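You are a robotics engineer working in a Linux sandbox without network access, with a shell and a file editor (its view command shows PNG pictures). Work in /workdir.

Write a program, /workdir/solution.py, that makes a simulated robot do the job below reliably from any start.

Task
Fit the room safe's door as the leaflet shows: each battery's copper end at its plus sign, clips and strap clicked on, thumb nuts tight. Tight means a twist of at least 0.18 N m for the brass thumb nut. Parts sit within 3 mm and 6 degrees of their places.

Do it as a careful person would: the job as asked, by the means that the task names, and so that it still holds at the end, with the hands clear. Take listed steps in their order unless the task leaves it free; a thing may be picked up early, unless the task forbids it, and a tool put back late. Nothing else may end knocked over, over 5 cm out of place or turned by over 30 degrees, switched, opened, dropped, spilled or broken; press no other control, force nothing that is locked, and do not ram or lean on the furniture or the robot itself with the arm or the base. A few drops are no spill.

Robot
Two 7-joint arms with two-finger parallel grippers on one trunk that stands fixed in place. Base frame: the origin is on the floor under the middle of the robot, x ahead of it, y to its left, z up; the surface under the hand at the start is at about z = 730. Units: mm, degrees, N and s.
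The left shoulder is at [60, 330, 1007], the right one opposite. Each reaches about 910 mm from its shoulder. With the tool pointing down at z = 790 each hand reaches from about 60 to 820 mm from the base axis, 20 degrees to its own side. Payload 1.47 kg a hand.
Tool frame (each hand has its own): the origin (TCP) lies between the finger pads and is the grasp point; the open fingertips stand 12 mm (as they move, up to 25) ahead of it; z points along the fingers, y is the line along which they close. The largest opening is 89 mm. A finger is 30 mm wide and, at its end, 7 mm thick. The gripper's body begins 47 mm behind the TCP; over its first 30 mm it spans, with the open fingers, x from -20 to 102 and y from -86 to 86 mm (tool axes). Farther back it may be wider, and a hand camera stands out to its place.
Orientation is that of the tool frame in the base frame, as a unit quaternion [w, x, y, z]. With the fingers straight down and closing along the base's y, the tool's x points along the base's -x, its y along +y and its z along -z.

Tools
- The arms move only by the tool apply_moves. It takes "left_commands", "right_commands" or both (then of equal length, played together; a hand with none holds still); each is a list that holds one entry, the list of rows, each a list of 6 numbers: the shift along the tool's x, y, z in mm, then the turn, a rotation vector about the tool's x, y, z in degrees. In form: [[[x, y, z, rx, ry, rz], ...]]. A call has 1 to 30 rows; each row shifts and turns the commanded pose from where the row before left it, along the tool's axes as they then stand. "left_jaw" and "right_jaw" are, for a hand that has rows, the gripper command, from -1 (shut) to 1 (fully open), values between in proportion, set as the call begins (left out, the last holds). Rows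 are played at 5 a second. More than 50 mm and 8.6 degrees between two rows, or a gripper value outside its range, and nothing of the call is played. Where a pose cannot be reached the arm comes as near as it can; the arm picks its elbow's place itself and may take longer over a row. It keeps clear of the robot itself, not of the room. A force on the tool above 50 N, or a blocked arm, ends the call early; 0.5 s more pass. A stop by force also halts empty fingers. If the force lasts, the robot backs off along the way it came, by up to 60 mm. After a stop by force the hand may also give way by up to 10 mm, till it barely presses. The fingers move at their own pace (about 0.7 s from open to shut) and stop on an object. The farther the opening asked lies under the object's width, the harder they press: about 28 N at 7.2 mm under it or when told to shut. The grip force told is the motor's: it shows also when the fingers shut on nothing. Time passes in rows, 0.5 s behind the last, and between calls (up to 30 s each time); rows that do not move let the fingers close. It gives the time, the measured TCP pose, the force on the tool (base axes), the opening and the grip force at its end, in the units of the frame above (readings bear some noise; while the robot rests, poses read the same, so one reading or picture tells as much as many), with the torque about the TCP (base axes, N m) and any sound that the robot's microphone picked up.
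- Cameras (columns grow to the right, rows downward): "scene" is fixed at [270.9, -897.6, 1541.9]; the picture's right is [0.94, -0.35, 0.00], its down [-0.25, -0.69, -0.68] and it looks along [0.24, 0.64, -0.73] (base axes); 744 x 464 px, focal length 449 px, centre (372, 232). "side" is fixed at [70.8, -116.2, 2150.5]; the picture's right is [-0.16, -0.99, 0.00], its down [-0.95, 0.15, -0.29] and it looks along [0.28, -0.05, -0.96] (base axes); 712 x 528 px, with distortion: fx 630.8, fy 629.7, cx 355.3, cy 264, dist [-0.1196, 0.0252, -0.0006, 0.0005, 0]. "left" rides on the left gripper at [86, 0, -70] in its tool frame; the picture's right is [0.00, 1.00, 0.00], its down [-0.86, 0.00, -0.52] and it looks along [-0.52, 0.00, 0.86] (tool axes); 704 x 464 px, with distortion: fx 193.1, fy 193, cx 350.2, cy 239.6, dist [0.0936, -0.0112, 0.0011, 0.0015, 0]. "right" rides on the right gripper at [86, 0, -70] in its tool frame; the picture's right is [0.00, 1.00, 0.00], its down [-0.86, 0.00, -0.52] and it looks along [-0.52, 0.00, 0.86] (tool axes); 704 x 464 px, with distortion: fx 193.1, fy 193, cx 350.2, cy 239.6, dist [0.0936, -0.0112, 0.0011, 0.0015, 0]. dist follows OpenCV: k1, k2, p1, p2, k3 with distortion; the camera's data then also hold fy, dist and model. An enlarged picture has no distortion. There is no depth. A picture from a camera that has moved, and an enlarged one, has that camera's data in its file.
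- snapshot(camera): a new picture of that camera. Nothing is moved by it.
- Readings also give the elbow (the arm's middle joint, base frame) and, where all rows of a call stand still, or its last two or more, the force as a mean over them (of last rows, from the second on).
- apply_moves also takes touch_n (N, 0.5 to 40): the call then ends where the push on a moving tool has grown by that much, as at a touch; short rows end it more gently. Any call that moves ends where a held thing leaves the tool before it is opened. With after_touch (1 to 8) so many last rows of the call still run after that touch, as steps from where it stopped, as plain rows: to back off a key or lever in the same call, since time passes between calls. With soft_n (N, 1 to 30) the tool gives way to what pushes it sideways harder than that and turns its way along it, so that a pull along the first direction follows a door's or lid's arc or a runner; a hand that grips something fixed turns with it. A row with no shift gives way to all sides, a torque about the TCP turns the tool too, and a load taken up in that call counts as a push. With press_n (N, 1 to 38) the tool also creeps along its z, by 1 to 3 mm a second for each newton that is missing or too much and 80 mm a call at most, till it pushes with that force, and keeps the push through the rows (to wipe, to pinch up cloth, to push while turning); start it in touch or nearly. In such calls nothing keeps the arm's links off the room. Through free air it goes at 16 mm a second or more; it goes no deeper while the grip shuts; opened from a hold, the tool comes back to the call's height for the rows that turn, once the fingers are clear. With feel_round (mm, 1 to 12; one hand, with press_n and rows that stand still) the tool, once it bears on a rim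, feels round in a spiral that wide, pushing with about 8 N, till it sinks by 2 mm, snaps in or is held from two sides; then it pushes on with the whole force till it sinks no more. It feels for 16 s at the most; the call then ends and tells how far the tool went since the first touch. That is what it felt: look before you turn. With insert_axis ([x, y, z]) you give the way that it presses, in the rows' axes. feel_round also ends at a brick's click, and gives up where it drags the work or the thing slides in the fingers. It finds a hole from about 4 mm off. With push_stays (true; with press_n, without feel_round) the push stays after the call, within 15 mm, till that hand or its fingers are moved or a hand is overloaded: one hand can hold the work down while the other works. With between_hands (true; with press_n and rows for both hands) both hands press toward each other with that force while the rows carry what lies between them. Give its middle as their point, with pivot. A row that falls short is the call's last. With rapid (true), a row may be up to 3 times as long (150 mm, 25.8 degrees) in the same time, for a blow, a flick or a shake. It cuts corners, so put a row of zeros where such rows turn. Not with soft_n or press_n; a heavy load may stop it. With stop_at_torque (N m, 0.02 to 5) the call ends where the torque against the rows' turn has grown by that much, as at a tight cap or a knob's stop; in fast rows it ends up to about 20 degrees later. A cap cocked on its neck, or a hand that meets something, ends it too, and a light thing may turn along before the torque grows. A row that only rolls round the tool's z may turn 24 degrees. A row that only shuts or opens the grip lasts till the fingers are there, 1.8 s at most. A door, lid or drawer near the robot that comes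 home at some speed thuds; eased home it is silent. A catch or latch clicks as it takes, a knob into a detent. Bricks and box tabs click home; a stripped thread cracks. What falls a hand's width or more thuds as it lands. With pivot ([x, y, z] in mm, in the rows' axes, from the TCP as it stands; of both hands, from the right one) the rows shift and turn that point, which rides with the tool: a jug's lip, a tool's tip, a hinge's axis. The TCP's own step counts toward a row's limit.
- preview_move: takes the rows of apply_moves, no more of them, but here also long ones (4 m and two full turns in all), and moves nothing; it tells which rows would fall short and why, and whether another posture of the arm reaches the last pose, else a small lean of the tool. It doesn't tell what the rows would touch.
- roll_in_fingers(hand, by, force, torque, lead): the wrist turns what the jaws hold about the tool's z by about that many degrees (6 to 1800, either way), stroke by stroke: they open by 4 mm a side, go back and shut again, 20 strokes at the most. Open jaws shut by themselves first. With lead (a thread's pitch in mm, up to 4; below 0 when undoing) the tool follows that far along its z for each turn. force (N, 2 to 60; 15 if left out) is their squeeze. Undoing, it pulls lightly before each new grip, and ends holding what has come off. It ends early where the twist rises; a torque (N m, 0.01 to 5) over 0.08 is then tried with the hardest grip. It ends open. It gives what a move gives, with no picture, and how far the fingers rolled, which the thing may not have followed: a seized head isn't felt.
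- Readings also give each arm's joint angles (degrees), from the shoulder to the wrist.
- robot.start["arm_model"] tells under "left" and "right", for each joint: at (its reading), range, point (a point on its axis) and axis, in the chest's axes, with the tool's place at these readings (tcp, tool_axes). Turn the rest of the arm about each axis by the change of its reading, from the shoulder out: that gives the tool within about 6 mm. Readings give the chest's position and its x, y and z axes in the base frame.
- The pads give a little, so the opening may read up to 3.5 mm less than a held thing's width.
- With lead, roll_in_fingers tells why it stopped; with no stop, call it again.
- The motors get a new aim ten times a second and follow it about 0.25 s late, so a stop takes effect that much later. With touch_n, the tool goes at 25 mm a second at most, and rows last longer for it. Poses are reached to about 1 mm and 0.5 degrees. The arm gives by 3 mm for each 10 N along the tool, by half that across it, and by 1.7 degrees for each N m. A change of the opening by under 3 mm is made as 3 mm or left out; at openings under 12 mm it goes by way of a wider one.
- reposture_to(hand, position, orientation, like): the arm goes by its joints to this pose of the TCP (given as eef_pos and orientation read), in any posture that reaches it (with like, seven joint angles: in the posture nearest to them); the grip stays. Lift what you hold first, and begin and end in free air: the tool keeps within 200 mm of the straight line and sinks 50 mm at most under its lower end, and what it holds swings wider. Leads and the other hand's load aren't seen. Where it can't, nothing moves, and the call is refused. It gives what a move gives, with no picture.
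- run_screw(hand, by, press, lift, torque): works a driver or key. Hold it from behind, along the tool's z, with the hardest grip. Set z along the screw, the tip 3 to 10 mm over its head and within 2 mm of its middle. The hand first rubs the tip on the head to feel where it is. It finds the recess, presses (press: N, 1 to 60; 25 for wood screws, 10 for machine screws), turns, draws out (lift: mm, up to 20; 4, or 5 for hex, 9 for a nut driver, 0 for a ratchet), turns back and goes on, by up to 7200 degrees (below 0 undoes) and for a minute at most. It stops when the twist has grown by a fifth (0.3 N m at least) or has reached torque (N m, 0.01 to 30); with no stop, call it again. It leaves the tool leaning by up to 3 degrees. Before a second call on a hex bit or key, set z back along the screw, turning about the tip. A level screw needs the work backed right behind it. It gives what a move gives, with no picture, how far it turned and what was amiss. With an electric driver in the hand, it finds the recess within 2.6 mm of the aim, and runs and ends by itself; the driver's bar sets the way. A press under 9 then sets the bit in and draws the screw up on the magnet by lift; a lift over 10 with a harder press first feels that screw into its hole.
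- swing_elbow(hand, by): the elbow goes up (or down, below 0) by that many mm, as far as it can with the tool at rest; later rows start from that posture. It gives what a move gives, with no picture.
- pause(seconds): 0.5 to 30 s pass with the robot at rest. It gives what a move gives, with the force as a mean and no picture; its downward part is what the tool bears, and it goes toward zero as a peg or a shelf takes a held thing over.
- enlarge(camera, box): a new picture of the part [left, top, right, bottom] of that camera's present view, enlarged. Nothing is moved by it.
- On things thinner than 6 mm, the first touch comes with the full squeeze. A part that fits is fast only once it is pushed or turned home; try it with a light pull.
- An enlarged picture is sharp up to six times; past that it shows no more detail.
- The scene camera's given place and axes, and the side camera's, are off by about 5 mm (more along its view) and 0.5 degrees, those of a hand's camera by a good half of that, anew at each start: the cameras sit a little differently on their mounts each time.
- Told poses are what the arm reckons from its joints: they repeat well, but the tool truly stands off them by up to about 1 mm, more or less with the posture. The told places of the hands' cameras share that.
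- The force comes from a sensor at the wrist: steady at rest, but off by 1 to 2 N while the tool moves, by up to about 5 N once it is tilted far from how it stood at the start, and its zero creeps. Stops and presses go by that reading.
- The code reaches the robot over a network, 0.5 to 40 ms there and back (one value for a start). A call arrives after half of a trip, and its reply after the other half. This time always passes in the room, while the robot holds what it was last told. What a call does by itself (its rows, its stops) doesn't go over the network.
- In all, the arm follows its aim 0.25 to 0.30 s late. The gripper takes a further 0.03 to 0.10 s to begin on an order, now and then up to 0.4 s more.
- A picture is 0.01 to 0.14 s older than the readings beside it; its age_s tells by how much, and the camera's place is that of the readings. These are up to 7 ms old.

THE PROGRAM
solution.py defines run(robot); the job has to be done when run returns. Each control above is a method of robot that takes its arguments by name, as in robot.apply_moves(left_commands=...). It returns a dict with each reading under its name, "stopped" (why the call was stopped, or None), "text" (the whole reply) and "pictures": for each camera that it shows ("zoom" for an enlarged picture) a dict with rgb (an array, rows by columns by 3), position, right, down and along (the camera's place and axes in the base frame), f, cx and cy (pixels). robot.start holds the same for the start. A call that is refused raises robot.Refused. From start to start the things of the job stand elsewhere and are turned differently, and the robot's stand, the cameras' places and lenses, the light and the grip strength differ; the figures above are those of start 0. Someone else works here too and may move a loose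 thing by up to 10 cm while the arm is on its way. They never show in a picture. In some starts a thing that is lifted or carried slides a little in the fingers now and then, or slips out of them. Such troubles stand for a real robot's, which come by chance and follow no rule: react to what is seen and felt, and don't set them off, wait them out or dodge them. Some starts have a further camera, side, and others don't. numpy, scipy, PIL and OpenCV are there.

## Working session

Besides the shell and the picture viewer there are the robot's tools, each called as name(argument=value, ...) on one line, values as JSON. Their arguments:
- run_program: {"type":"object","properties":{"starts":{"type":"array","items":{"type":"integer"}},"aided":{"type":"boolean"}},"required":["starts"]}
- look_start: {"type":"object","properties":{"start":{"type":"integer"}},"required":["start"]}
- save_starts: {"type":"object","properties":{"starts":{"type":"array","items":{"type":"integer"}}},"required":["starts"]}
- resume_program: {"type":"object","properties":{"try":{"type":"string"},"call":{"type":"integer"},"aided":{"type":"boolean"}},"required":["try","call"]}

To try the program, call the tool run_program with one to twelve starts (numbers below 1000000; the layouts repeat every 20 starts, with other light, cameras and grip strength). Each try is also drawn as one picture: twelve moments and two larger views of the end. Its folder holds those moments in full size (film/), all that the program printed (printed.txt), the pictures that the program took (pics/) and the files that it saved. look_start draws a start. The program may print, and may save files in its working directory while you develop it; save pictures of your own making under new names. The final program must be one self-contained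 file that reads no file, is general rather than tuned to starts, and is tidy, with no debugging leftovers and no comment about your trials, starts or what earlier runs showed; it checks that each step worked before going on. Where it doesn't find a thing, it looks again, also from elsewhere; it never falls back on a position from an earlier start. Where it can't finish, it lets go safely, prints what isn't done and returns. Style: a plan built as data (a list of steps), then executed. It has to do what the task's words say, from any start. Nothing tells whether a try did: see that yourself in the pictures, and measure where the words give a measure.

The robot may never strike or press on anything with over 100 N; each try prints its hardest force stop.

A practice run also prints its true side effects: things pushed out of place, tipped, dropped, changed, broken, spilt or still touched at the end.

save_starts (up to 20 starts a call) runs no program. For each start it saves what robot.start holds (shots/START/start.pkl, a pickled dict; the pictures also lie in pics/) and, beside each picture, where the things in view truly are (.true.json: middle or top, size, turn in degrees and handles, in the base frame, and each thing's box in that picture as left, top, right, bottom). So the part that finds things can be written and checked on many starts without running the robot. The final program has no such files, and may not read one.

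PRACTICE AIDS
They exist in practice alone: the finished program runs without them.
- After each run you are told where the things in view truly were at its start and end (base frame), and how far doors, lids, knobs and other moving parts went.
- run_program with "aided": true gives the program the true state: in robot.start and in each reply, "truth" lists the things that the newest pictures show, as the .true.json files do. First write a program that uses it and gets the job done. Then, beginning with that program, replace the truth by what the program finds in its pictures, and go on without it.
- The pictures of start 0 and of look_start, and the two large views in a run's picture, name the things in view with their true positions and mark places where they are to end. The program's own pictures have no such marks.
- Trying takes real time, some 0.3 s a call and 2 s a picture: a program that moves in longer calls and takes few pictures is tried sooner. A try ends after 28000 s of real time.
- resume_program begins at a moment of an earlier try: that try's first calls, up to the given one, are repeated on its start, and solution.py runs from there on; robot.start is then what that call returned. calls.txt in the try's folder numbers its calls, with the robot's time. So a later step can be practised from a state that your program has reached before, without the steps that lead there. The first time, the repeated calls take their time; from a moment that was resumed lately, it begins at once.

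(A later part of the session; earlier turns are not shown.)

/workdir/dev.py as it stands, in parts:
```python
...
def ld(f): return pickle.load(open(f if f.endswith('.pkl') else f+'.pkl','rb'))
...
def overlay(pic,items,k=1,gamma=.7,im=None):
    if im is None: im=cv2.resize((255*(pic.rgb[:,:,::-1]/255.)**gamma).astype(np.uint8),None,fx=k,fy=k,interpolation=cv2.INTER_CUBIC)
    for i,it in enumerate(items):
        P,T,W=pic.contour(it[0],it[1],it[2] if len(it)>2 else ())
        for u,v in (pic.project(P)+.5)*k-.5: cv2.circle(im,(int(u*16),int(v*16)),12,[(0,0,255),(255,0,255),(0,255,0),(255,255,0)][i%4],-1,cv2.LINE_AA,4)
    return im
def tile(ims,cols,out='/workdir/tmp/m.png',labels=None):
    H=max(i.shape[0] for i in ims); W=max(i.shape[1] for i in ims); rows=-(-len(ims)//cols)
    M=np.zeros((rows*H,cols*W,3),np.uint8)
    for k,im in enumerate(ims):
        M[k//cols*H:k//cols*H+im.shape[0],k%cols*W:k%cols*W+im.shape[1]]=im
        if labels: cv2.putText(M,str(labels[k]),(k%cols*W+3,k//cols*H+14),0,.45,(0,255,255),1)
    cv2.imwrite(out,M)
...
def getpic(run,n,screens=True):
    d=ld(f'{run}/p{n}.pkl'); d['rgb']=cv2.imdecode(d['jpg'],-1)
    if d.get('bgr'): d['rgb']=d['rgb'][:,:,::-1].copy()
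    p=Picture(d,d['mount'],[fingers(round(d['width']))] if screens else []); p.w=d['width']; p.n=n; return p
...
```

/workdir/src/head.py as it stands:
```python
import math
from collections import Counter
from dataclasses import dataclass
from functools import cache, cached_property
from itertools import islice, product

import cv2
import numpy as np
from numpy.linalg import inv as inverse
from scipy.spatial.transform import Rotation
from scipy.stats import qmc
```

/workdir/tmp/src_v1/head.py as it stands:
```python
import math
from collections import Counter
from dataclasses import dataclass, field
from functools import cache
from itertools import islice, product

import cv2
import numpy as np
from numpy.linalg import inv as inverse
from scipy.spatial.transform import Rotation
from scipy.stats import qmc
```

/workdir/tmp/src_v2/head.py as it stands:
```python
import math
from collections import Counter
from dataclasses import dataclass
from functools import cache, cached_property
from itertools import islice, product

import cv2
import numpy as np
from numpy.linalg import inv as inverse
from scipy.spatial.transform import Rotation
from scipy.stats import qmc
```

```bash
cd /workdir && for s in 3 6; do echo == $s; grep -nE "DROP|FOUND|TRUE|GIVE|: " runs/016_start$s/printed.txt | grep -v "missed" | cut -c1-260 | sed 's/\[p[0-9]*\]//g' | head -90; done
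```

```text
== 3
4:  plus {33: 0.8305654187484283, 11: -0.8163724287387033, -11: 0.9217223372699375, -33: -0.809994742981864}
9:DROP locking bar at [475.39  10.11  -0.54]
10:first locking bar: practice drop
14:FOUND locking bar 0.59 [ 452.96 -740.65  745.72] tilt 0 door [476.17   9.2   15.47]
15:TRUE [([315.0, -515.0, 745.0], [108.0, 18.0, 31.0]), ([453.0, -740.0, 745.0], [108.0, 18.0, 31.0])]
34:DROP locking bar at [169.05 -79.81  60.17]
35:second locking bar: practice drop
39:FOUND locking bar 0.56 [ 363.11 -420.61  745.75] tilt 83 door [156.45 -80.63  15.81]
40:TRUE [([370.0, -421.0, 750.0], [108.0, 18.0, 31.0]), ([491.0, -379.0, 754.0], [108.0, 18.0, 31.0])]
41:second locking bar: there is no way to take the locking bar
45:FOUND locking bar 0.51 [ 363.12 -420.93  745.26] tilt 83 door [156.77 -80.62  15.32]
46:TRUE [([370.0, -421.0, 750.0], [108.0, 18.0, 31.0]), ([491.0, -379.0, 754.0], [108.0, 18.0, 31.0])]
47:second locking bar: there is no way to take the locking bar
51:FOUND locking bar 0.54 [ 362.93 -420.74  745.39] tilt 82 door [156.57 -80.81  15.45]
52:TRUE [([370.0, -421.0, 750.0], [108.0, 18.0, 31.0]), ([491.0, -379.0, 754.0], [108.0, 18.0, 31.0])]
53:second locking bar: there is no way to take the locking bar
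57:FOUND locking bar 0.6 [ 363.07 -420.78  745.1 ] tilt 82 door [156.61 -80.67  15.15]
58:TRUE [([370.0, -421.0, 750.0], [108.0, 18.0, 31.0]), ([491.0, -379.0, 754.0], [108.0, 18.0, 31.0])]
59:second locking bar: there is no way to take the locking bar
63:FOUND locking bar 0.55 [ 363.14 -420.93  745.61] tilt 83 door [156.77 -80.6   15.66]
64:TRUE [([370.0, -421.0, 750.0], [108.0, 18.0, 31.0]), ([491.0, -379.0, 754.0], [108.0, 18.0, 31.0])]
65:second locking bar: there is no way to take the locking bar
69:FOUND locking bar 0.51 [ 363.08 -420.69  745.65] tilt 82 door [156.53 -80.66  15.71]
70:TRUE [([370.0, -421.0, 750.0], [108.0, 18.0, 31.0]), ([491.0, -379.0, 754.0], [108.0, 18.0, 31.0])]
71:second locking bar: there is no way to take the locking bar
72:GIVE UP second locking bar
87:  push 18 [-0.5  0.2 -1.1] [-0.2, 0.1, 0.7] heard: snap
88:  pull stopped in row 4 (right hand): the force on the tool changed by as much as was asked; the commanded pose now lies on the row's line, as far along as the tool got [0. 0. 0.] [-0.6, 0.2, 0.1] heard: snap
96:DROP clip at [180.5  -57.49  60.16]
97:second clip: practice drop
101:FOUND clip 0.45 [ 396.86 -515.7   738.43] tilt 0 door [251.86 -47.3    8.58]
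102:TRUE [([491.0, -388.0, 755.0], [16.0, 34.0, 15.0]), ([396.0, -516.0, 737.0], [16.0, 34.0, 15.0])]
107:second clip: the clip doesn't sit in the fingers as it should
111:FOUND clip 0.41 [ 396.61 -515.32  738.37] tilt 180 door [251.48 -47.56   8.52]
112:TRUE [([491.0, -388.0, 755.0], [16.0, 34.0, 15.0]), ([397.0, -515.0, 737.0], [16.0, 34.0, 15.0])]
120:FOUND clip 0.31 [ 389.93 -528.45  737.39] tilt 180 door [264.62 -54.23   7.54]
121:TRUE [([491.0, -388.0, 755.0], [16.0, 34.0, 15.0]), ([388.0, -529.0, 738.0], [16.0, 34.0, 15.0])]
126:second clip: the clip doesn't sit in the fingers as it should
130:FOUND clip 0.39 [ 389.52 -538.96  737.56] tilt 90 door [275.13 -54.64   7.71]
131:TRUE [([491.0, -388.0, 755.0], [16.0, 34.0, 15.0]), ([388.0, -529.0, 738.0], [16.0, 34.0, 15.0])]
139:FOUND clip 0.75 [ 386.03 -565.53  738.22] tilt 0 door [301.7  -58.12   8.37]
140:TRUE [([491.0, -388.0, 755.0], [16.0, 34.0, 15.0]), ([385.0, -564.0, 737.0], [16.0, 34.0, 15.0])]
145:second clip: the clip doesn't sit in the fingers as it should
149:FOUND clip 0.75 [ 384.95 -565.16  737.83] tilt 0 door [301.33 -59.2    7.99]
150:TRUE []
155:second clip: the clip doesn't sit in the fingers as it should
159:FOUND clip 0.73 [ 384.7  -565.52  738.25] tilt 0 door [301.69 -59.45   8.41]
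160:TRUE [([491.0, -388.0, 755.0], [16.0, 34.0, 15.0]), ([384.0, -565.0, 737.0], [16.0, 34.0, 15.0])]
165:second clip: the clip doesn't sit in the fingers as it should
169:FOUND clip 0.76 [ 384.79 -565.55  737.81] tilt 0 door [301.72 -59.36   7.97]
170:TRUE [([491.0, -388.0, 755.0], [16.0, 34.0, 15.0]), ([384.0, -565.0, 737.0], [16.0, 34.0, 15.0])]
175:second clip: the clip doesn't sit in the fingers as it should
176:GIVE UP second clip
182:DROP yoke at [87.8   0.14 60.18]
183:yoke: practice drop
187:FOUND yoke 0.66 [ 442.39 -350.57  761.06] tilt 9 door [86.72 -1.83 31.22]
188:TRUE [([442.0, -351.0, 760.0], [22.0, 120.0, 17.0])]
207:DROP key barrel at [-78.46  54.85  59.9 ]
208:key barrel: practice drop
221:TRUE [([499.0, -188.0, 750.0], [22.0, 22.0, 26.0])]
222:key barrel: no key barrel is to be found
235:TRUE [([499.0, -188.0, 750.0], [22.0, 22.0, 26.0])]
236:key barrel: no key barrel is to be found
237:GIVE UP key barrel
244:DROP motor at [-13.19  16.44  59.9 ]
245:motor: practice drop
249:FOUND motor 0.33 [ 444.79 -247.34  747.85] tilt 90 door [-17.2    1.94  17.75]
250:TRUE [([444.0, -248.0, 747.0], [78.0, 24.0, 20.0])]
251:motor: there is no way to take the motor
255:FOUND motor 0.33 [ 444.81 -247.22  747.8 ] tilt 90 door [-17.32   1.96  17.7 ]
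256:TRUE [([444.0, -248.0, 747.0], [78.0, 24.0, 20.0])]
257:motor: there is no way to take the motor
261:FOUND motor 0.31 [ 444.8  -246.96  747.88] tilt 90 door [-17.58   1.95  17.78]
262:TRUE [([444.0, -248.0, 747.0], [78.0, 24.0, 20.0])]
263:motor: there is no way to take the motor
267:FOUND motor 0.32 [ 444.72 -247.11  747.74] tilt 90 door [-17.43   1.87  17.64]
268:TRUE [([444.0, -248.0, 747.0], [78.0, 24.0, 20.0])]
269:motor: there is no way to take the motor
273:FOUND motor 0.31 [ 444.82 -247.05  747.82] tilt 90 door [-17.49   1.97  17.72]
274:TRUE [([444.0, -248.0, 747.0], [78.0, 24.0, 20.0])]
275:motor: there is no way to take the motor
279:FOUND motor 0.33 [ 444.88 -247.06  748.05] tilt 90 door [-17.48   2.03  17.95]
280:TRUE [([444.0, -248.0, 747.0], [78.0, 24.0, 20.0])]
281:motor: there is no way to take the motor
282:GIVE UP motor
288:DROP small gear at [ 7.31 -0.33 59.9 ]
289:small gear: practice drop
303:TRUE [([439.0, -271.0, 745.0], [24.0, 22.0, 17.0])]
304:small gear: no small gear is to be found
318:TRUE [([439.0, -271.0, 745.0], [24.0, 22.0, 17.0])]
== 6
4:  plus {33: 0.7750409742195661, 11: -0.8023703645331743, -11: 0.8916474767915888, -33: -0.8447194695147648}
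44:DROP clip at [139.34  40.25  60.96]
45:first clip: practice drop
49:FOUND clip 0.78 [ 434.28 -303.36  754.76] tilt 13 door [138.41  41.    25.71]
50:TRUE [([435.0, -303.0, 755.0], [16.0, 34.0, 15.0]), ([353.0, -604.0, 737.0], [16.0, 34.0, 15.0])]
64:  push 18 [-0.3 -0.2 -1.2] [-1.0, -0.9, -0.8] heard: snap
65:  pull stopped in row 4 (right hand): the force on the tool changed by as much as was asked; the commanded pose now lies on the row's line, as far along as the tool got [ 0.  -0.1  0. ] [-1.1, -0.4, -0.5] heard: snap
82:  push 18 [-0.2 -0.2 -1.4] [-0.3, -0.6, 0.3] heard: snap
83:  pull stopped in row 3 (right hand): the force on the tool changed by as much as was asked; the commanded pose now lies on the row's line, as far along as the tool got [0. 0. 0.] [-0.4, 0.1, -0.2] heard: snap
91:DROP yoke at [198.63 -62.29  61.25]
92:yoke: practice drop
96:FOUND yoke 0.86 [ 326.29 -367.18  739.38] tilt 0 door [202.08 -66.64  10.51]
97:TRUE [([327.0, -368.0, 738.0], [22.0, 120.0, 17.0])]
120:key barrel: the key barrel has slid in the fingers
124:FOUND key barrel 0.8 [ 464.99 -112.97  750.16] tilt 4 door [-51.81  72.93  20.6 ]
125:TRUE [([465.0, -113.0, 748.0], [22.0, 22.0, 26.0])]
138:DROP motor at [-43.46  27.56  60.49]
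139:motor: practice drop
143:FOUND motor 0.56 [ 424.16 -124.14  754.66] tilt 12 door [-40.88  31.05  25.14]
144:TRUE [([424.0, -124.0, 753.0], [78.0, 24.0, 20.0])]
163:DROP small gear at [-47.24 -36.93  60.48]
164:small gear: practice drop
177:TRUE [([354.0, -125.0, 743.0], [24.0, 22.0, 17.0])]
178:small gear: no small gear is to be found
192:TRUE [([354.0, -125.0, 743.0], [24.0, 22.0, 17.0])]
193:small gear: no small gear is to be found
194:GIVE UP small gear
215:circuit board: the right arm didn't get there (stopped in row 13 (right hand): the held thing left the tool; the commanded pose is now the measured one)
219:FOUND circuit board 0.47 [324.42 -73.55 745.54] tilt 1 door [-91.24 -67.21  15.94]
220:TRUE [([325.0, -74.0, 744.0], [58.0, 44.0, 18.0])]
232:  felt [ 0.1  -2.07 11.14] [2.1, -0.5, 6.7] ['time: 915.6', 'the right tool went since the first touch: [-0.9, -2.7, -0.1]']
240:  felt [ 3.99  0.31 11.18] [-0.4, 1.3, 7.0] ['time: 939.1', 'the right tool went since the first touch: [3.2, 0.3, 0.0]']
248:  felt [ 1.39 -2.42 11.06] [2.2, 0.6, 7.0] ['time: 962.5', 'the right tool went since the first touch: [-0.1, -3.2, -0.1]']
249:circuit board: the circuit board doesn't go in
263:  felt [ 4.04 -0.2  10.98] [-0.1, 1.7, 6.1] ['time: 1062.7', 'the right tool went since the first touch: [3.0, 0.0, 0.0]']
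271:  felt [ 4.2   0.78 10.98] [-0.5, 1.3, 8.4] ['time: 1086.2', 'the right tool went since the first touch: [3.4, 0.1, 0.0]']
279:  felt [ 1.07 -2.22 10.83] [1.7, -0.2, 6.8] ['time: 1109.7', 'the right tool went since the first touch: [0.6, -2.7, 0.0]']
280:circuit board: the circuit board doesn't go in
294:  felt [ 4.96  0.13 10.74] [-1.0, 1.6, 7.5] ['time: 1156.6', 'the right tool went since the first touch: [3.3, -0.3, 0.0]']
302:  felt [ 0.59 -3.18 10.62] [1.1, -1.8, 9.0] ['time: 1180.1', 'the right tool went since the first touch: [0.1, -2.9, -0.1]']
310:  felt [ 0.58 -2.02 10.66] [2.4, -0.1, 6.7] ['time: 1203.6', 'the right tool went since the first touch: [0.2, -2.6, -0.1]']
311:circuit board: the circuit board doesn't go in
326:  felt [ 3.92  0.57 10.74] [-0.6, 1.8, 7.3] ['time: 1251.7', 'the right tool went since the first touch: [3.2, -0.3, 0.0]']
334:  felt [ 0.26 -3.54 10.89] [1.6, 0.1, 5.6] ['time: 1275.0', 'the right tool went since the first touch: [-0.2, -3.3, -0.1]']
342:  felt [ 4.23  0.08 10.73] [0.4, 1.6, 5.6] ['time: 1298.5', 'the right tool went since the first touch: [3.1, 0.0, 0.0]']
343:circuit board: the circuit board doesn't go in
357:  felt [ 4.27  0.58 10.64] [0.2, 2.0, 6.3] ['time: 1345.8', 'the right tool went since the first touch: [3.2, -0.2, 0.0]']
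365:  felt [ 3.73 -0.89 10.64] [0.5, 1.5, 6.1] ['time: 1369.4', 'the right tool went since the first touch: [2.9, -0.6, 0.0]']
373:  felt [ 0.19 -1.73 10.88] [1.9, 0.2, 7.3] ['time: 1392.9', 'the right tool went since the first touch: [0.0, -2.7, -0.1]']
374:circuit board: the circuit board doesn't go in
388:  felt [ 4.19  0.29 10.63] [0.4, 1.5, 5.9] ['time: 1440.2', 'the right tool went since the first touch: [3.0, -0.4, 0.0]']
396:  felt [ 4.11  1.24 10.56] [-0.9, 1.2, 6.2] ['time: 1463.3', 'the right tool went since the first touch: [3.5, 0.9, 0.0]']
404:  felt [ 0.09 -2.74 10.69] [1.9, -1.2, 6.8] ['time: 1486.8', 'the right tool went since the first touch: [-0.2, -3.0, 0.0]']
405:circuit board: the circuit board doesn't go in
406:GIVE UP circuit board
427:DROP battery at [-131.84   36.82   60.53]
428:battery 2: practice drop
433:FOUND battery 0.81 [397.22 -39.09 751.14] tilt 13 door [-126.31    5.34   21.67]
434:TRUE [([427.0, -54.0, 744.0], [50.0, 14.0, 14.0]), ([499.0, 51.0, 737.0], [50.0, 14.0, 14.0]), ([399.0, -39.0, 752.0], [50.0, 14.0, 14.0]), ([543.0, -1.0, 737.0], [50.0, 14.0, 14.0])]
454:DROP battery at [-156.52  130.49   59.97]
455:battery 3: apply_moves was refused (row 1 steps farther than a row can; nothing moved)
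459:FOUND battery 0.81 [538.75  -1.98 737.56] tilt 0 door [-162.13  146.49    7.85]
460:TRUE [([427.0, -54.0, 744.0], [50.0, 14.0, 14.0]), ([499.0, 51.0, 737.0], [50.0, 14.0, 14.0]), ([404.0, -54.0, 744.0], [50.0, 14.0, 14.0]), ([540.0, -3.0, 737.0], [50.0, 14.0, 14.0])]
493:DROP strap at [-141.34   -1.02   60.39]
494:battery strap: practice drop
498:FOUND strap 0.8 [392.03 -33.19 750.15] tilt 9 door [-132.08    0.29   20.54]
499:TRUE []
512:  push 15 [ 0.4 -0.1 -2.1] [1.3, 0.1, -0.6] heard: snap
513:  pull stopped in row 2 (right hand): the force on the tool changed by as much as was asked; the commanded pose now lies on the row's line, as far along as the tool got [-0.1  0.   0. ] [0.3, 0.0, 0.7] heard: snap
```

```bash
cd /workdir && grep -n "missed" runs/016_start*/printed.txt | head -3 | cut -c1-1500; nproc; free -m
```

```text
runs/016_start3/printed.txt:384:  missed [ 2.81 -0.08 -8.63] [ 0.31  0.27 -0.12] time: 2163.3 | left_eef_pos: [392.6, -235.3, 794.5] | left_orientation: [-0.004, 0.711, -0.703, -0.007] | left_contact_force: [-1.3, 0.5, 10.9] | left_wrist_torque: [0.16, 0.03, 0.03] | left_width: 15.9 | left_grip_force: 24.0 | left_joint angles: [52.0, 48.9, 11.2, 74.3, -10.1, 58.6, -24.5] | left_elbow: [208.8, 123.1, 1161.0] | right_eef_pos: [360.5, -480.3, 1086.7] | right_orientation: [0.001, 0.976, -0.217, 0.001] | right_contact_force: [-0.1, -0.6, -0.4] | right_wrist_torque: [0.09, -0.02, 0.03] | right_width: 62.9 | right_grip_force: 0.0 | right_joint angles: [-27.2, -27.6, 0.5, 123.4, 0.2, 84.0, -1.6] | right_elbow: [-19.0, -289.0, 1290.9] | left joints allow a turn about the tool's z of: [170.0, -220.0] | chest position: [-0.1, 0.0, 1007.1] | chest axes: [[1.0, 0.0, 0.0002], [0.0, 1.0, -0.0001], [-0.0002, 0.0001, 1.0]]
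runs/016_start3/printed.txt:385:  missed [ 2.83 -1.19 -8.14] [0.15 0.43 0.12] time: 2164.4 | left_eef_pos: [393.7, -235.3, 794.0] | left_orientation: [-0.002, 0.71, -0.705, -0.007] | left_contact_force: [-0.9, -0.4, 19.4] | left_wrist_torque: [0.26, 0.01, 0.09] | left_width: 15.9 | left_grip_force: 23.9 | left_joint angles: [51.7, 49.1, 11.4, 74.2, -10.1, 58.5, -25.0] | left_elbow: [209.9, 123.0, 1160.0] | right_eef_pos: [360.4, -480.2, 1086.8] | right_orientation: [0.001, 0.976, -0.217, 0.001] | right_contact_force: [0.2, -0.5, -0.5] | right_wrist_torque: [0.08, 0.01, 0.03] | right_width: 62.9 | right_grip_force: 0.1 | right_joint angles: [-27.2, -27.6, 0.5, 123.4, 0.2, 84.0, -1.6] | right_elbow: [-19.0, -289.0, 1290.9] | left joints allow a turn about the tool's z of: [170.0, -220.0] | chest position: [-0.1, 0.0, 1007.1] | chest axes: [[1.0, 0.0, 0.0003], [0.0, 1.0, -0.0001], [-0.0003, 0.0001, 1.0]]
runs/016_start3/printed.txt:388:  missed [-5.    2.24 17.41] [-0.4  -0.73  0.24] time: 2167.6 | left_eef_pos: [391.3, -230.1, 807.5] | left_orientation: [-0.004, 0.708, -0.706, -0.014] | left_contact_force: [-0.6, -0.1, -0.9] | left_wrist_torque: [0.05, -0.08, 0.01] | left_width: 15.9 | left_grip_force: 23.3 | left_joint angles: [51.6, 47.5, 11.6, 74.4, -9.9, 60.8, -25.2] | left_elbow: [208.0, 127.0, 1167.1] | right_eef_pos: [360.7, -480.3, 1086.6] | right_orientation: [0.001, 0.976, -0.217, 0.001] | right_contact_force: [-0.1, -0.7, -0.4] | right_wrist_torque: [0.1, -0.03, 0.03] | right_width: 62.9 | right_grip_force: 0.1 | right_joint angles: [-27.2, -27.6, 0.5, 123.4, 0.2, 84.0, -1.6] | right_elbow: [-19.0, -289.0, 1290.9] | left joints allow a turn about the tool's z of: [170.0, -220.0] | chest position: [0.1, -0.1, 1007.1] | chest axes: [[1.0, 0.0, 0.0], [0.0, 1.0, 0.0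], [0.0, 0.0, 1.0]]
2
               total        used        free      shared  buff/cache   available
Mem:            3984         282        3793          13          65        3702
Swap:              0           0           0
```

```bash
cd /workdir && sed -n '96,150p' runs/016_start3/printed.txt | cut -c1-330; grep -l "left the tool" runs/*/printed.txt runs/*/calls.txt 2>/dev/null; ls runs
```

```text
DROP clip at [180.5  -57.49  60.16]
second clip: practice drop
STEP second clip 320.8
  [p56]  [p57]  identify clip [(0.59, array([ 398., -512.,  745.]), 178), (0.46, array([ 490., -389.,  759.]), 9), (0.34, array([ 400., -507.,  759.]), 177), (0.32, array([ 401., -507.,  753.]), 7)]
  [p58]  [p59]  identify clip [(0.45, array([ 397., -516.,  738.]), 0), (0.45, array([ 397., -516.,  738.]), 0), (0.44, array([ 397., -516.,  739.]), 180), (0.44, array([ 397., -516.,  739.]), 180)]
FOUND clip 0.45 [ 396.86 -515.7   738.43] tilt 0 door [251.86 -47.3    8.58]
TRUE [([491.0, -388.0, 755.0], [16.0, 34.0, 15.0]), ([396.0, -516.0, 737.0], [16.0, 34.0, 15.0])]
 direct right 33.6 0 14 3.3 [ 396.21 -386.84  747.65] 0.0
  [p60]  see clip 0.51 [ 5.68 -0.23 -0.13] [ 0.   -0.01 -0.55]
  grip 33.6 14 33.5 22.0 [-0.3, 0.3, 0.6] [-28.7, 9.9, 0.4, 145.9, -0.8, 24.1, -28.2]
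  [p61]  held 0.35 moved [-0.3  -0.1   0.19] [ 0.02 -0.01  0.27]
second clip: the clip doesn't sit in the fingers as it should
STEP second clip 351.2
  [p62]  [p63]  identify clip [(0.89, array([ 397., -515.,  740.]), 7), (0.88, array([ 397., -515.,  740.]), 7), (0.87, array([ 397., -515.,  740.]), 7), (0.82, array([ 397., -515.,  739.]), 179)]
  [p64]  [p65]  identify clip [(0.41, array([ 397., -515.,  738.]), 180), (0.41, array([ 397., -515.,  738.]), 180), (0.4, array([ 397., -516.,  738.]), 180), (0.35, array([ 397., -513.,  738.]), 0)]
FOUND clip 0.41 [ 396.61 -515.32  738.37] tilt 180 door [251.48 -47.56   8.52]
TRUE [([491.0, -388.0, 755.0], [16.0, 34.0, 15.0]), ([397.0, -515.0, 737.0], [16.0, 34.0, 15.0])]
 ferry right 33.6 160 14 320.2 [ 388.93 -525.35  740.68] 102.0
  [p66]  see clip 0.84 [ 0.99 -0.08  0.01] [ 0.01 -0.01 -0.17]
  grip 33.6 14 33.5 23.2 [-0.5, 0.4, 0.3] [-25.8, 20.9, 2.2, 126.1, -11.4, 52.1, -16.0]
  [p67]  held 0.77 moved [-0.57  0.36  0.04] [ 0.33  1.52 -0.02]
  [p68]  load 0.81 0.81 0.82 0 [-0.  0. -0.] [0. 0. 0.] 33.5
  [p69]  [p70]  identify clip [(0.45, array([ 388., -529.,  738.]), 180), (0.45, array([ 388., -529.,  738.]), 180), (0.42, array([ 388., -529.,  738.]), 90), (0.42, array([ 388., -529.,  738.]), 90)]
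  [p71]  [p72]  identify clip [(0.31, array([ 390., -528.,  737.]), 180), (0.31, array([ 390., -528.,  737.]), 180), (0.3, array([ 389., -529.,  738.]), 90), (0.3, array([ 390., -528.,  738.]), 0)]
FOUND clip 0.31 [ 389.93 -528.45  737.39] tilt 180 door [264.62 -54.23   7.54]
TRUE [([491.0, -388.0, 755.0], [16.0, 34.0, 15.0]), ([388.0, -529.0, 738.0], [16.0, 34.0, 15.0])]
 ferry right 33.6 160 14 320.6 [ 388.93 -525.35  740.68] 102.0
  [p73]  see clip 0.65 [-0.11 -1.47  0.09] [-0.   -0.01 -0.84]
  grip 33.6 14 33.5 23.4 [-0.5, 0.6, 0.0] [-17.0, 18.7, -22.8, 132.3, 31.0, 48.0, 26.2]
  [p74]  held 0.38 moved [-0.01 -0.01  0.69] [-0.21  2.49 -0.03]
second clip: the clip doesn't sit in the fingers as it should
STEP second clip 422.2
  [p75]  [p76]  identify clip [(0.47, array([ 390., -529.,  737.]), 90), (0.47, array([ 390., -529.,  737.]), 90), (0.47, array([ 389., -529.,  738.]), 180), (0.47, array([ 389., -529.,  738.]), 180)]
  [p77]  [p78]  identify clip [(0.39, array([ 390., -539.,  738.]), 90), (0.34, array([ 390., -529.,  738.]), 180), (0.33, array([ 390., -528.,  738.]), 180), (0.31, array([ 390., -528.,  738.]), 0)]
FOUND clip 0.39 [ 389.52 -538.96  737.56] tilt 90 door [275.13 -54.64   7.71]
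TRUE [([491.0, -388.0, 755.0], [16.0, 34.0, 15.0]), ([388.0, -529.0, 738.0], [16.0, 34.0, 15.0])]
 ferry right 33.6 70 14 95.8 [ 387.8  -571.75  731.59] 11.999999999999988
  [p79]  see clip 0.49 [-0.17  2.12 -1.84] [-0.53 -0.02  0.  ]
  grip 33.6 14 33.5 22.5 [-0.3, 0.6, -0.1] [-14.7, 7.9, -13.4, 150.5, -53.4, 19.8, -67.4]
  [p80]  held 0.64 moved [ 0.22 -2.35 -0.49] [-0.35 -2.73 -0.25]
  [p81]  load 0.6 0.81 0.82 1 [-0.46 -0.06  1.9 ] [ 0.02  0.01 -0.1 ] 33.5
  [p82]  [p83]  identify clip [(0.78, array([ 385., -565.,  738.]), 180), (0.78, array([ 385., -565.,  738.]), 180), (0.78, array([ 385., -565.,  738.]), 180), (0.71, array([ 386., -565.,  738.]), 0)]
  [p84]  [p85]  identify clip [(0.75, array([ 386., -566.,  738.]), 0), (0.73, array([ 386., -566.,  738.]), 0), (0.72, array([ 385., -565.,  738.]), 0), (0.69, array([ 385., -564.,  738.]), 180)]
FOUND clip 0.75 [ 386.03 -565.53  738.22] tilt 0 door [301.7  -58.12   8.37]
TRUE [([491.0, -388.0, 755.0], [16.0, 34.0, 15.0]), ([385.0, -564.0, 737.0], [16.0, 34.0, 15.0])]
 direct right 33.6 0 14 3.1 [ 396.21 -386.84  747.65] 0.0
  [p86]  see clip 0.53 [-4.77 -0.13  0.08] [-0.   -0.01 -0.05]
  grip 33.6 14 33.5 23.4 [-0.3, 0.3, -0.2] [-25.5, 12.5, -9.9, 142.3, 5.0, 25.5, 16.9]
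  [p87]  held 0.2 moved [-0.71  1.65  0.35] [ 0.    0.04 -0.4 ]
second clip: the clip doesn't sit in the fingers as it should
STEP second clip 498.2
  [p88]  [p89]  identify clip [(0.77, array([ 385., -565.,  738.]), 180), (0.77, array([ 385., -565.,  738.]), 180), (0.77, array([ 385., -565.,  738.]), 180), (0.77, array([ 385., -565.,  738.]), 180)]
  [p90]  [p91]  identify clip [(0.75, array([ 385., -565.,  738.]), 0), (0.75, array([ 385., -565.,  738.]), 0), (0.75, array([ 385., -565.,  737.]), 0), (0.75, array([ 385., -565.,  737.]), 0)]
FOUND clip 0.75 [ 384.95 -565.16  737.83] tilt 0 door [301.33 -59.2    7.99]
TRUE []
runs/009_start15/printed.txt
runs/016_start3/printed.txt
runs/016_start6/printed.txt
002_start0
003_start0
004_start0
005_start0
006_start0
007_start0
008_start0
008_start11
008_start13
008_start14
008_start15
008_start17
008_start5
008_start7
009_start13
009_start14
009_start15
009_start5
010_start14
011_start13
011_start14
011_start2
011_start5
012_start13
013_start1
013_start10
013_start12
013_start16
013_start18
013_start19
013_start2
013_start3
013_start4
013_start6
013_start8
013_start9
014_start11
015_start0
015_start11
015_start13
015_start7
016_start1
016_start2
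016_start3
016_start6
```

```bash
cd /workdir && cat > s1.py <<'E'
from dev import *
# show raw pictures: run n n n
run='runs/%s_start%s'%tuple(sys.argv[1].split('/')); cols=int(sys.argv[2]); k=float(sys.argv[3])
ims=[];lab=[]
for n in sys.argv[4:]:
    p=getpic(run,int(n)); ims.append(cv2.resize(overlay(p,[]),None,fx=k,fy=k,interpolation=cv2.INTER_AREA)); lab.append('p'+n)
tile(ims,cols,labels=lab)
E
python s1.py 016/3 4 0.5 56 58 59 60 61 64 65 66 69 71 72 73 82 84 85 86
```

```text
(no output)
```

View /workdir/tmp/m.png

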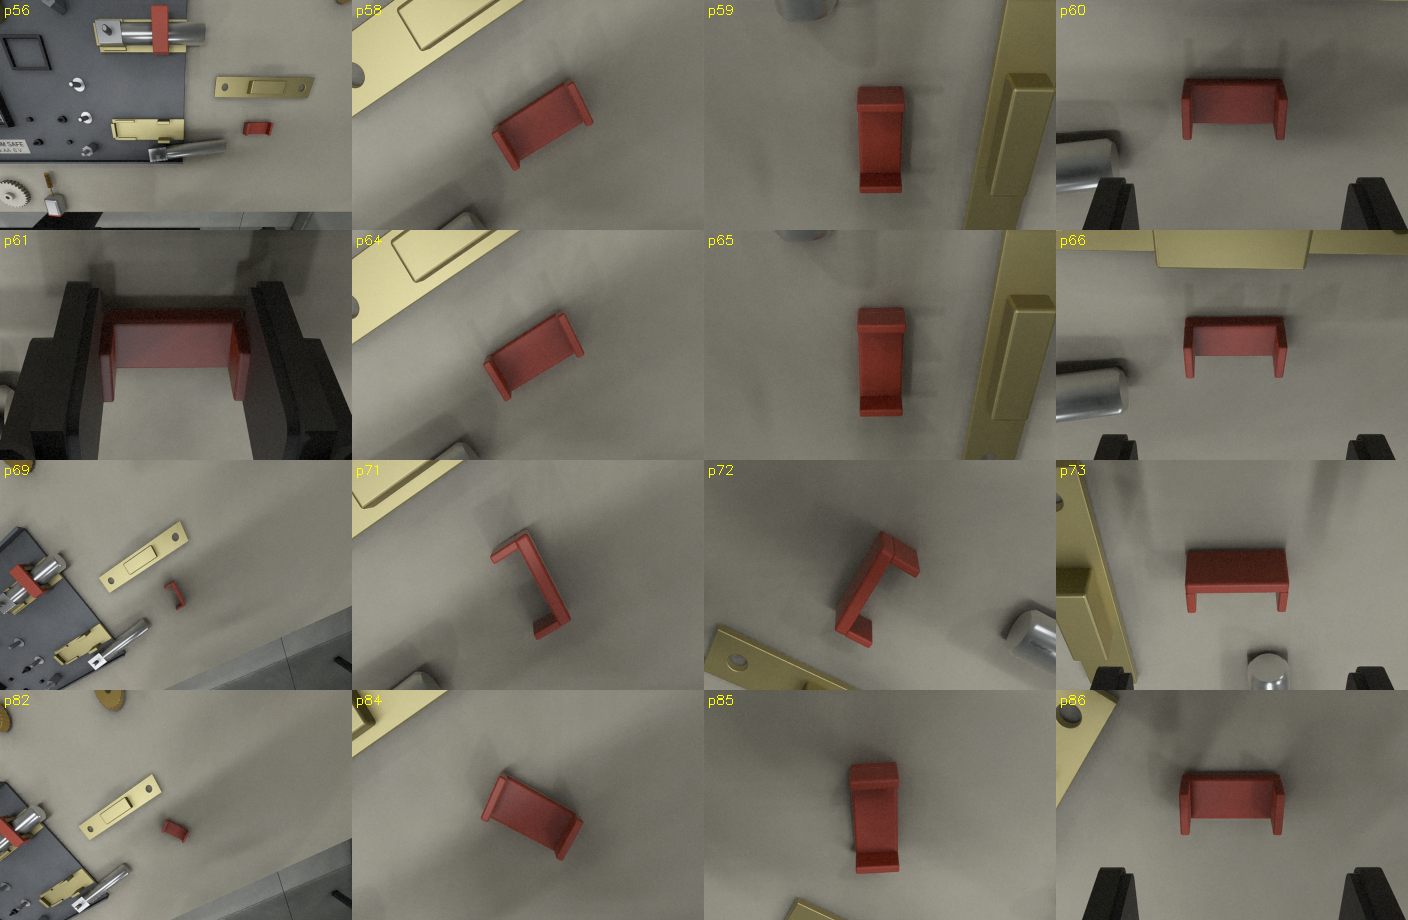

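```bash
cd /workdir && python - <<'E'
from dev import *
for r in ('016_start3','016_start6','016_start1','016_start2'):
    try: L=ld(f'runs/{r}/log.pkl')
    except Exception as e: print(r,e); continue
    last=None; out=[]
    for i,e in enumerate(L):
        if e['tag']=='search':
            key=e['kind']
            if key!=last: out.append('\n  '+key+': ')
            last=key; out.append(f"{i}:p{e['ns'][0]}/r{e['radius']} ")
    print(r,''.join(out)[:2500])
E
```

```text
016_start3 
  locking bar: 3:p14/r115 4:p16/r20 15:p25/r115 16:p27/r20 17:p29/r115 18:p31/r20 19:p33/r115 20:p35/r20 21:p37/r115 22:p39/r20 23:p41/r115 24:p43/r20 25:p45/r115 26:p47/r20 
  clip: 37:p56/r115 38:p58/r20 41:p62/r115 42:p64/r20 46:p69/r115 47:p71/r20 50:p75/r115 51:p77/r20 55:p82/r115 56:p84/r20 59:p88/r115 60:p90/r20 63:p94/r115 64:p96/r20 67:p100/r115 68:p102/r20 
  yoke: 73:p108/r115 74:p110/r20 
  key barrel: 85:p119/r115 86:p121/r20 87:p129/r20 88:p131/r100 89:p133/r100 90:p135/r20 91:p144/r100 92:p146/r100 93:p148/r20 94:p150/r115 95:p158/r20 96:p160/r100 97:p162/r100 98:p164/r20 99:p173/r20 100:p175/r100 101:p177/r100 102:p179/r20 
  motor: 105:p183/r115 106:p185/r20 107:p187/r115 108:p189/r20 109:p191/r115 110:p193/r20 111:p195/r115 112:p197/r20 113:p199/r115 114:p201/r20 115:p203/r115 116:p205/r20 
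  small gear: 119:p209/r115 120:p211/r20 121:p219/r100 122:p221/r20 123:p223/r100 124:p225/r20 125:p234/r100 126:p236/r20 127:p238/r100 128:p240/r20 129:p242/r115 130:p244/r20 131:p252/r100 132:p254/r20 133:p256/r100 134:p258/r20 135:p267/r100 136:p269/r20 137:p271/r100 138:p273/r20 
  large gear: 141:p277/r115 142:p279/r20 143:p287/r20 144:p289/r100 145:p291/r20 146:p293/r100 147:p302/r100 148:p304/r100 149:p306/r115 150:p308/r20 151:p316/r20 153:p319/r115 154:p321/r20 155:p329/r20 
  circuit board: 159:p334/r115 160:p336/r20 
  battery: 201:p369/r115 202:p371/r20 203:p379/r20 214:p388/r115 215:p390/r20 226:p399/r115 227:p401/r20 
  thumb nut: 257:p423/r115 258:p425/r20 272:p437/r115 273:p439/r20 
016_start6 
  clip: 22:p27/r115 23:p29/r20 
  yoke: 42:p43/r115 43:p45/r20 
  key barrel: 57:p56/r115 58:p58/r20 
  motor: 65:p65/r115 66:p67/r20 
  small gear: 77:p76/r115 78:p78/r20 79:p86/r100 80:p88/r20 81:p90/r100 82:p92/r20 83:p101/r100 84:p103/r20 85:p105/r100 86:p107/r115 87:p109/r20 88:p117/r100 89:p119/r20 90:p121/r100 91:p123/r20 92:p132/r100 93:p134/r20 94:p136/r100 95:p138/r20 
  circuit board: 106:p147/r115 107:p149/r20 
  battery: 208:p212/r115 209:p214/r20 220:p223/r115 221:p225/r20 
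  strap: 240:p239/r115 241:p241/r20 
016_start1 
  locking bar: 3:p14/r115 4:p16/r20 5:p18/r115 6:p20/r20 7:p22/r115 8:p24/r20 9:p26/r115 10:p28/r20 11:p30/r115 12:p32/r20 13:p34/r115 14:p36/r20 
  clip: 25:p45/r115 26:p47/r20 27:p49/r115 28:p51/r20 29:p53/r115 30:p55/r20 31:p57/r115 32:p59/r20 33:p61/r115 34:p63/r20 35:p65/r115 36:p67/r20 39:p71/r115 40:p73/r20 41:p81/r20 42:p83/r115 43:p85/r20 44:p87/r115 45:p89/r20 46:p91/r115 47:p93/r20 48:p95/r115 49:p97/r20 50:p99/r115 51:p101/r20 
  yoke: 54:p105/r115 55:p107/r20 56:p115/r20 57:p117/r100 58:p119/r100 59:p121/r20 60:p130/r20 61:p132/r100 62:p134/r100 63:p136/r20 64:p138/r115 65:p140/r20 66:p148/r20 67:p150/r100 68:p152/r100 69:p154/r20 70:p163/r20 71:p165/r100 
016_start2 
  locking bar: 11:p19/r115 12:p21/r20 13:p23/r115 14:p25/r20 15:p27/r115 16:p29/r20 17:p31/r115 18:p33/r20 19:p35/r115 20:p37/r20 22:p40/r115 23:p42/r20 
  clip: 34:p51/r115 35:p53/r20 36:p55/r115 37:p57/r20 38:p59/r115 39:p61/r20 40:p63/r115 41:p65/r20 42:p67/r115 43:p69/r20 44:p71/r115 45:p73/r20 
  yoke: 48:p77/r115 49:p79/r20 
  key barrel: 60:p88/r115 61:p90/r20 
```

```bash
cd /workdir && cat > s1.py <<'E'
from dev import *
# show raw pictures: cols scale RUN/START:n,n,n ...
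cols=int(sys.argv[1]); k=float(sys.argv[2])
ims=[];lab=[]
for a in sys.argv[3:]:
    r,ns=a.split(':'); run='runs/%s_start%s'%tuple(r.split('/'))
    for n in ns.split(','):
        p=getpic(run,int(n)); ims.append(cv2.resize(overlay(p,[]),None,fx=k,fy=k,interpolation=cv2.INTER_AREA)); lab.append(r+' p'+n)
tile(ims,cols,labels=lab)
E
python s1.py 4 0.5 016/3:119,121,185,209,211,277,279,27 016/6:76,78 016/1:16,47,107,73 016/2:21,53,90,79; for s in 1 2; do grep -nE "DROP|TRUE|GIVE|: " runs/016_start$s/printed.txt | grep -v "missed" | cut -c1-150 | sed 's/\[p[0-9]*\]//g' | cut -d: -f2- | uniq | awk '!s[$0]++' | head -30; done
```

```text
  plus {33: 0.9585164561663994, 11: -0.8571352525944337, -11: 0.8558871191627254, -33: -0.8423319030702349}
DROP locking bar at [ 25.56 141.53  60.45]
first locking bar: practice drop
TRUE [([319.0, -688.0, 745.0], [108.0, 18.0, 31.0]), ([415.0, -303.0, 739.0], [108.0, 18.0, 31.0])]
first locking bar: there is no way to take the locking bar
GIVE UP first locking bar
DROP clip at [121.67  82.8   60.96]
first clip: practice drop
TRUE [([290.0, -294.0, 737.0], [16.0, 34.0, 15.0]), ([484.0, -646.0, 737.0], [16.0, 34.0, 15.0])]
first clip: there is no way to take the clip
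GIVE UP first clip
DROP clip at [113.4  -14.96  60.96]
second clip: practice drop
TRUE [([290.0, -294.0, 737.0], [16.0, 34.0, 15.0]), ([315.0, -169.0, 742.0], [16.0, 34.0, 15.0])]
second clip: there is no way to take the clip
GIVE UP second clip
DROP yoke at [ 37.47 119.28  60.23]
yoke: practice drop
TRUE [([404.0, -295.0, 744.0], [22.0, 120.0, 17.0])]
yoke: no yoke is to be found
  plus {33: 0.8192466708493977, 11: -0.8218989417485693, -11: 0.8837520628178452, -33: -0.865421250245113}
DROP locking bar at [148.1  -40.91  60.89]
second locking bar: practice drop
TRUE [([497.0, -341.0, 754.0], [108.0, 18.0, 31.0]), ([395.0, -356.0, 754.0], [108.0, 18.0, 31.0])]
second locking bar: there is no way to take the locking bar
second locking bar: the locking bar isn't where it was
GIVE UP second locking bar
  push 18 [-0.4  0.4 -1. ] [0.0, -0.1, 0.2] heard: snap
  pull stopped in row 3 (right hand): the force on the tool changed by as much as was asked; the commanded pose now lies on the row's line, as far 
DROP clip at [154.26 -36.95  61.41]
second clip: practice drop
TRUE [([496.0, -351.0, 755.0], [16.0, 34.0, 15.0]), ([457.0, -391.0, 738.0], [16.0, 34.0, 15.0])]
second clip: there is no way to take the clip
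GIVE UP second clip
DROP yoke at [94.66 24.78 61.42]
yoke: practice drop
TRUE [([474.0, -316.0, 762.0], [22.0, 120.0, 17.0])]
DROP key barrel at [-78.69  50.88  61.62]
key barrel: practice drop
```

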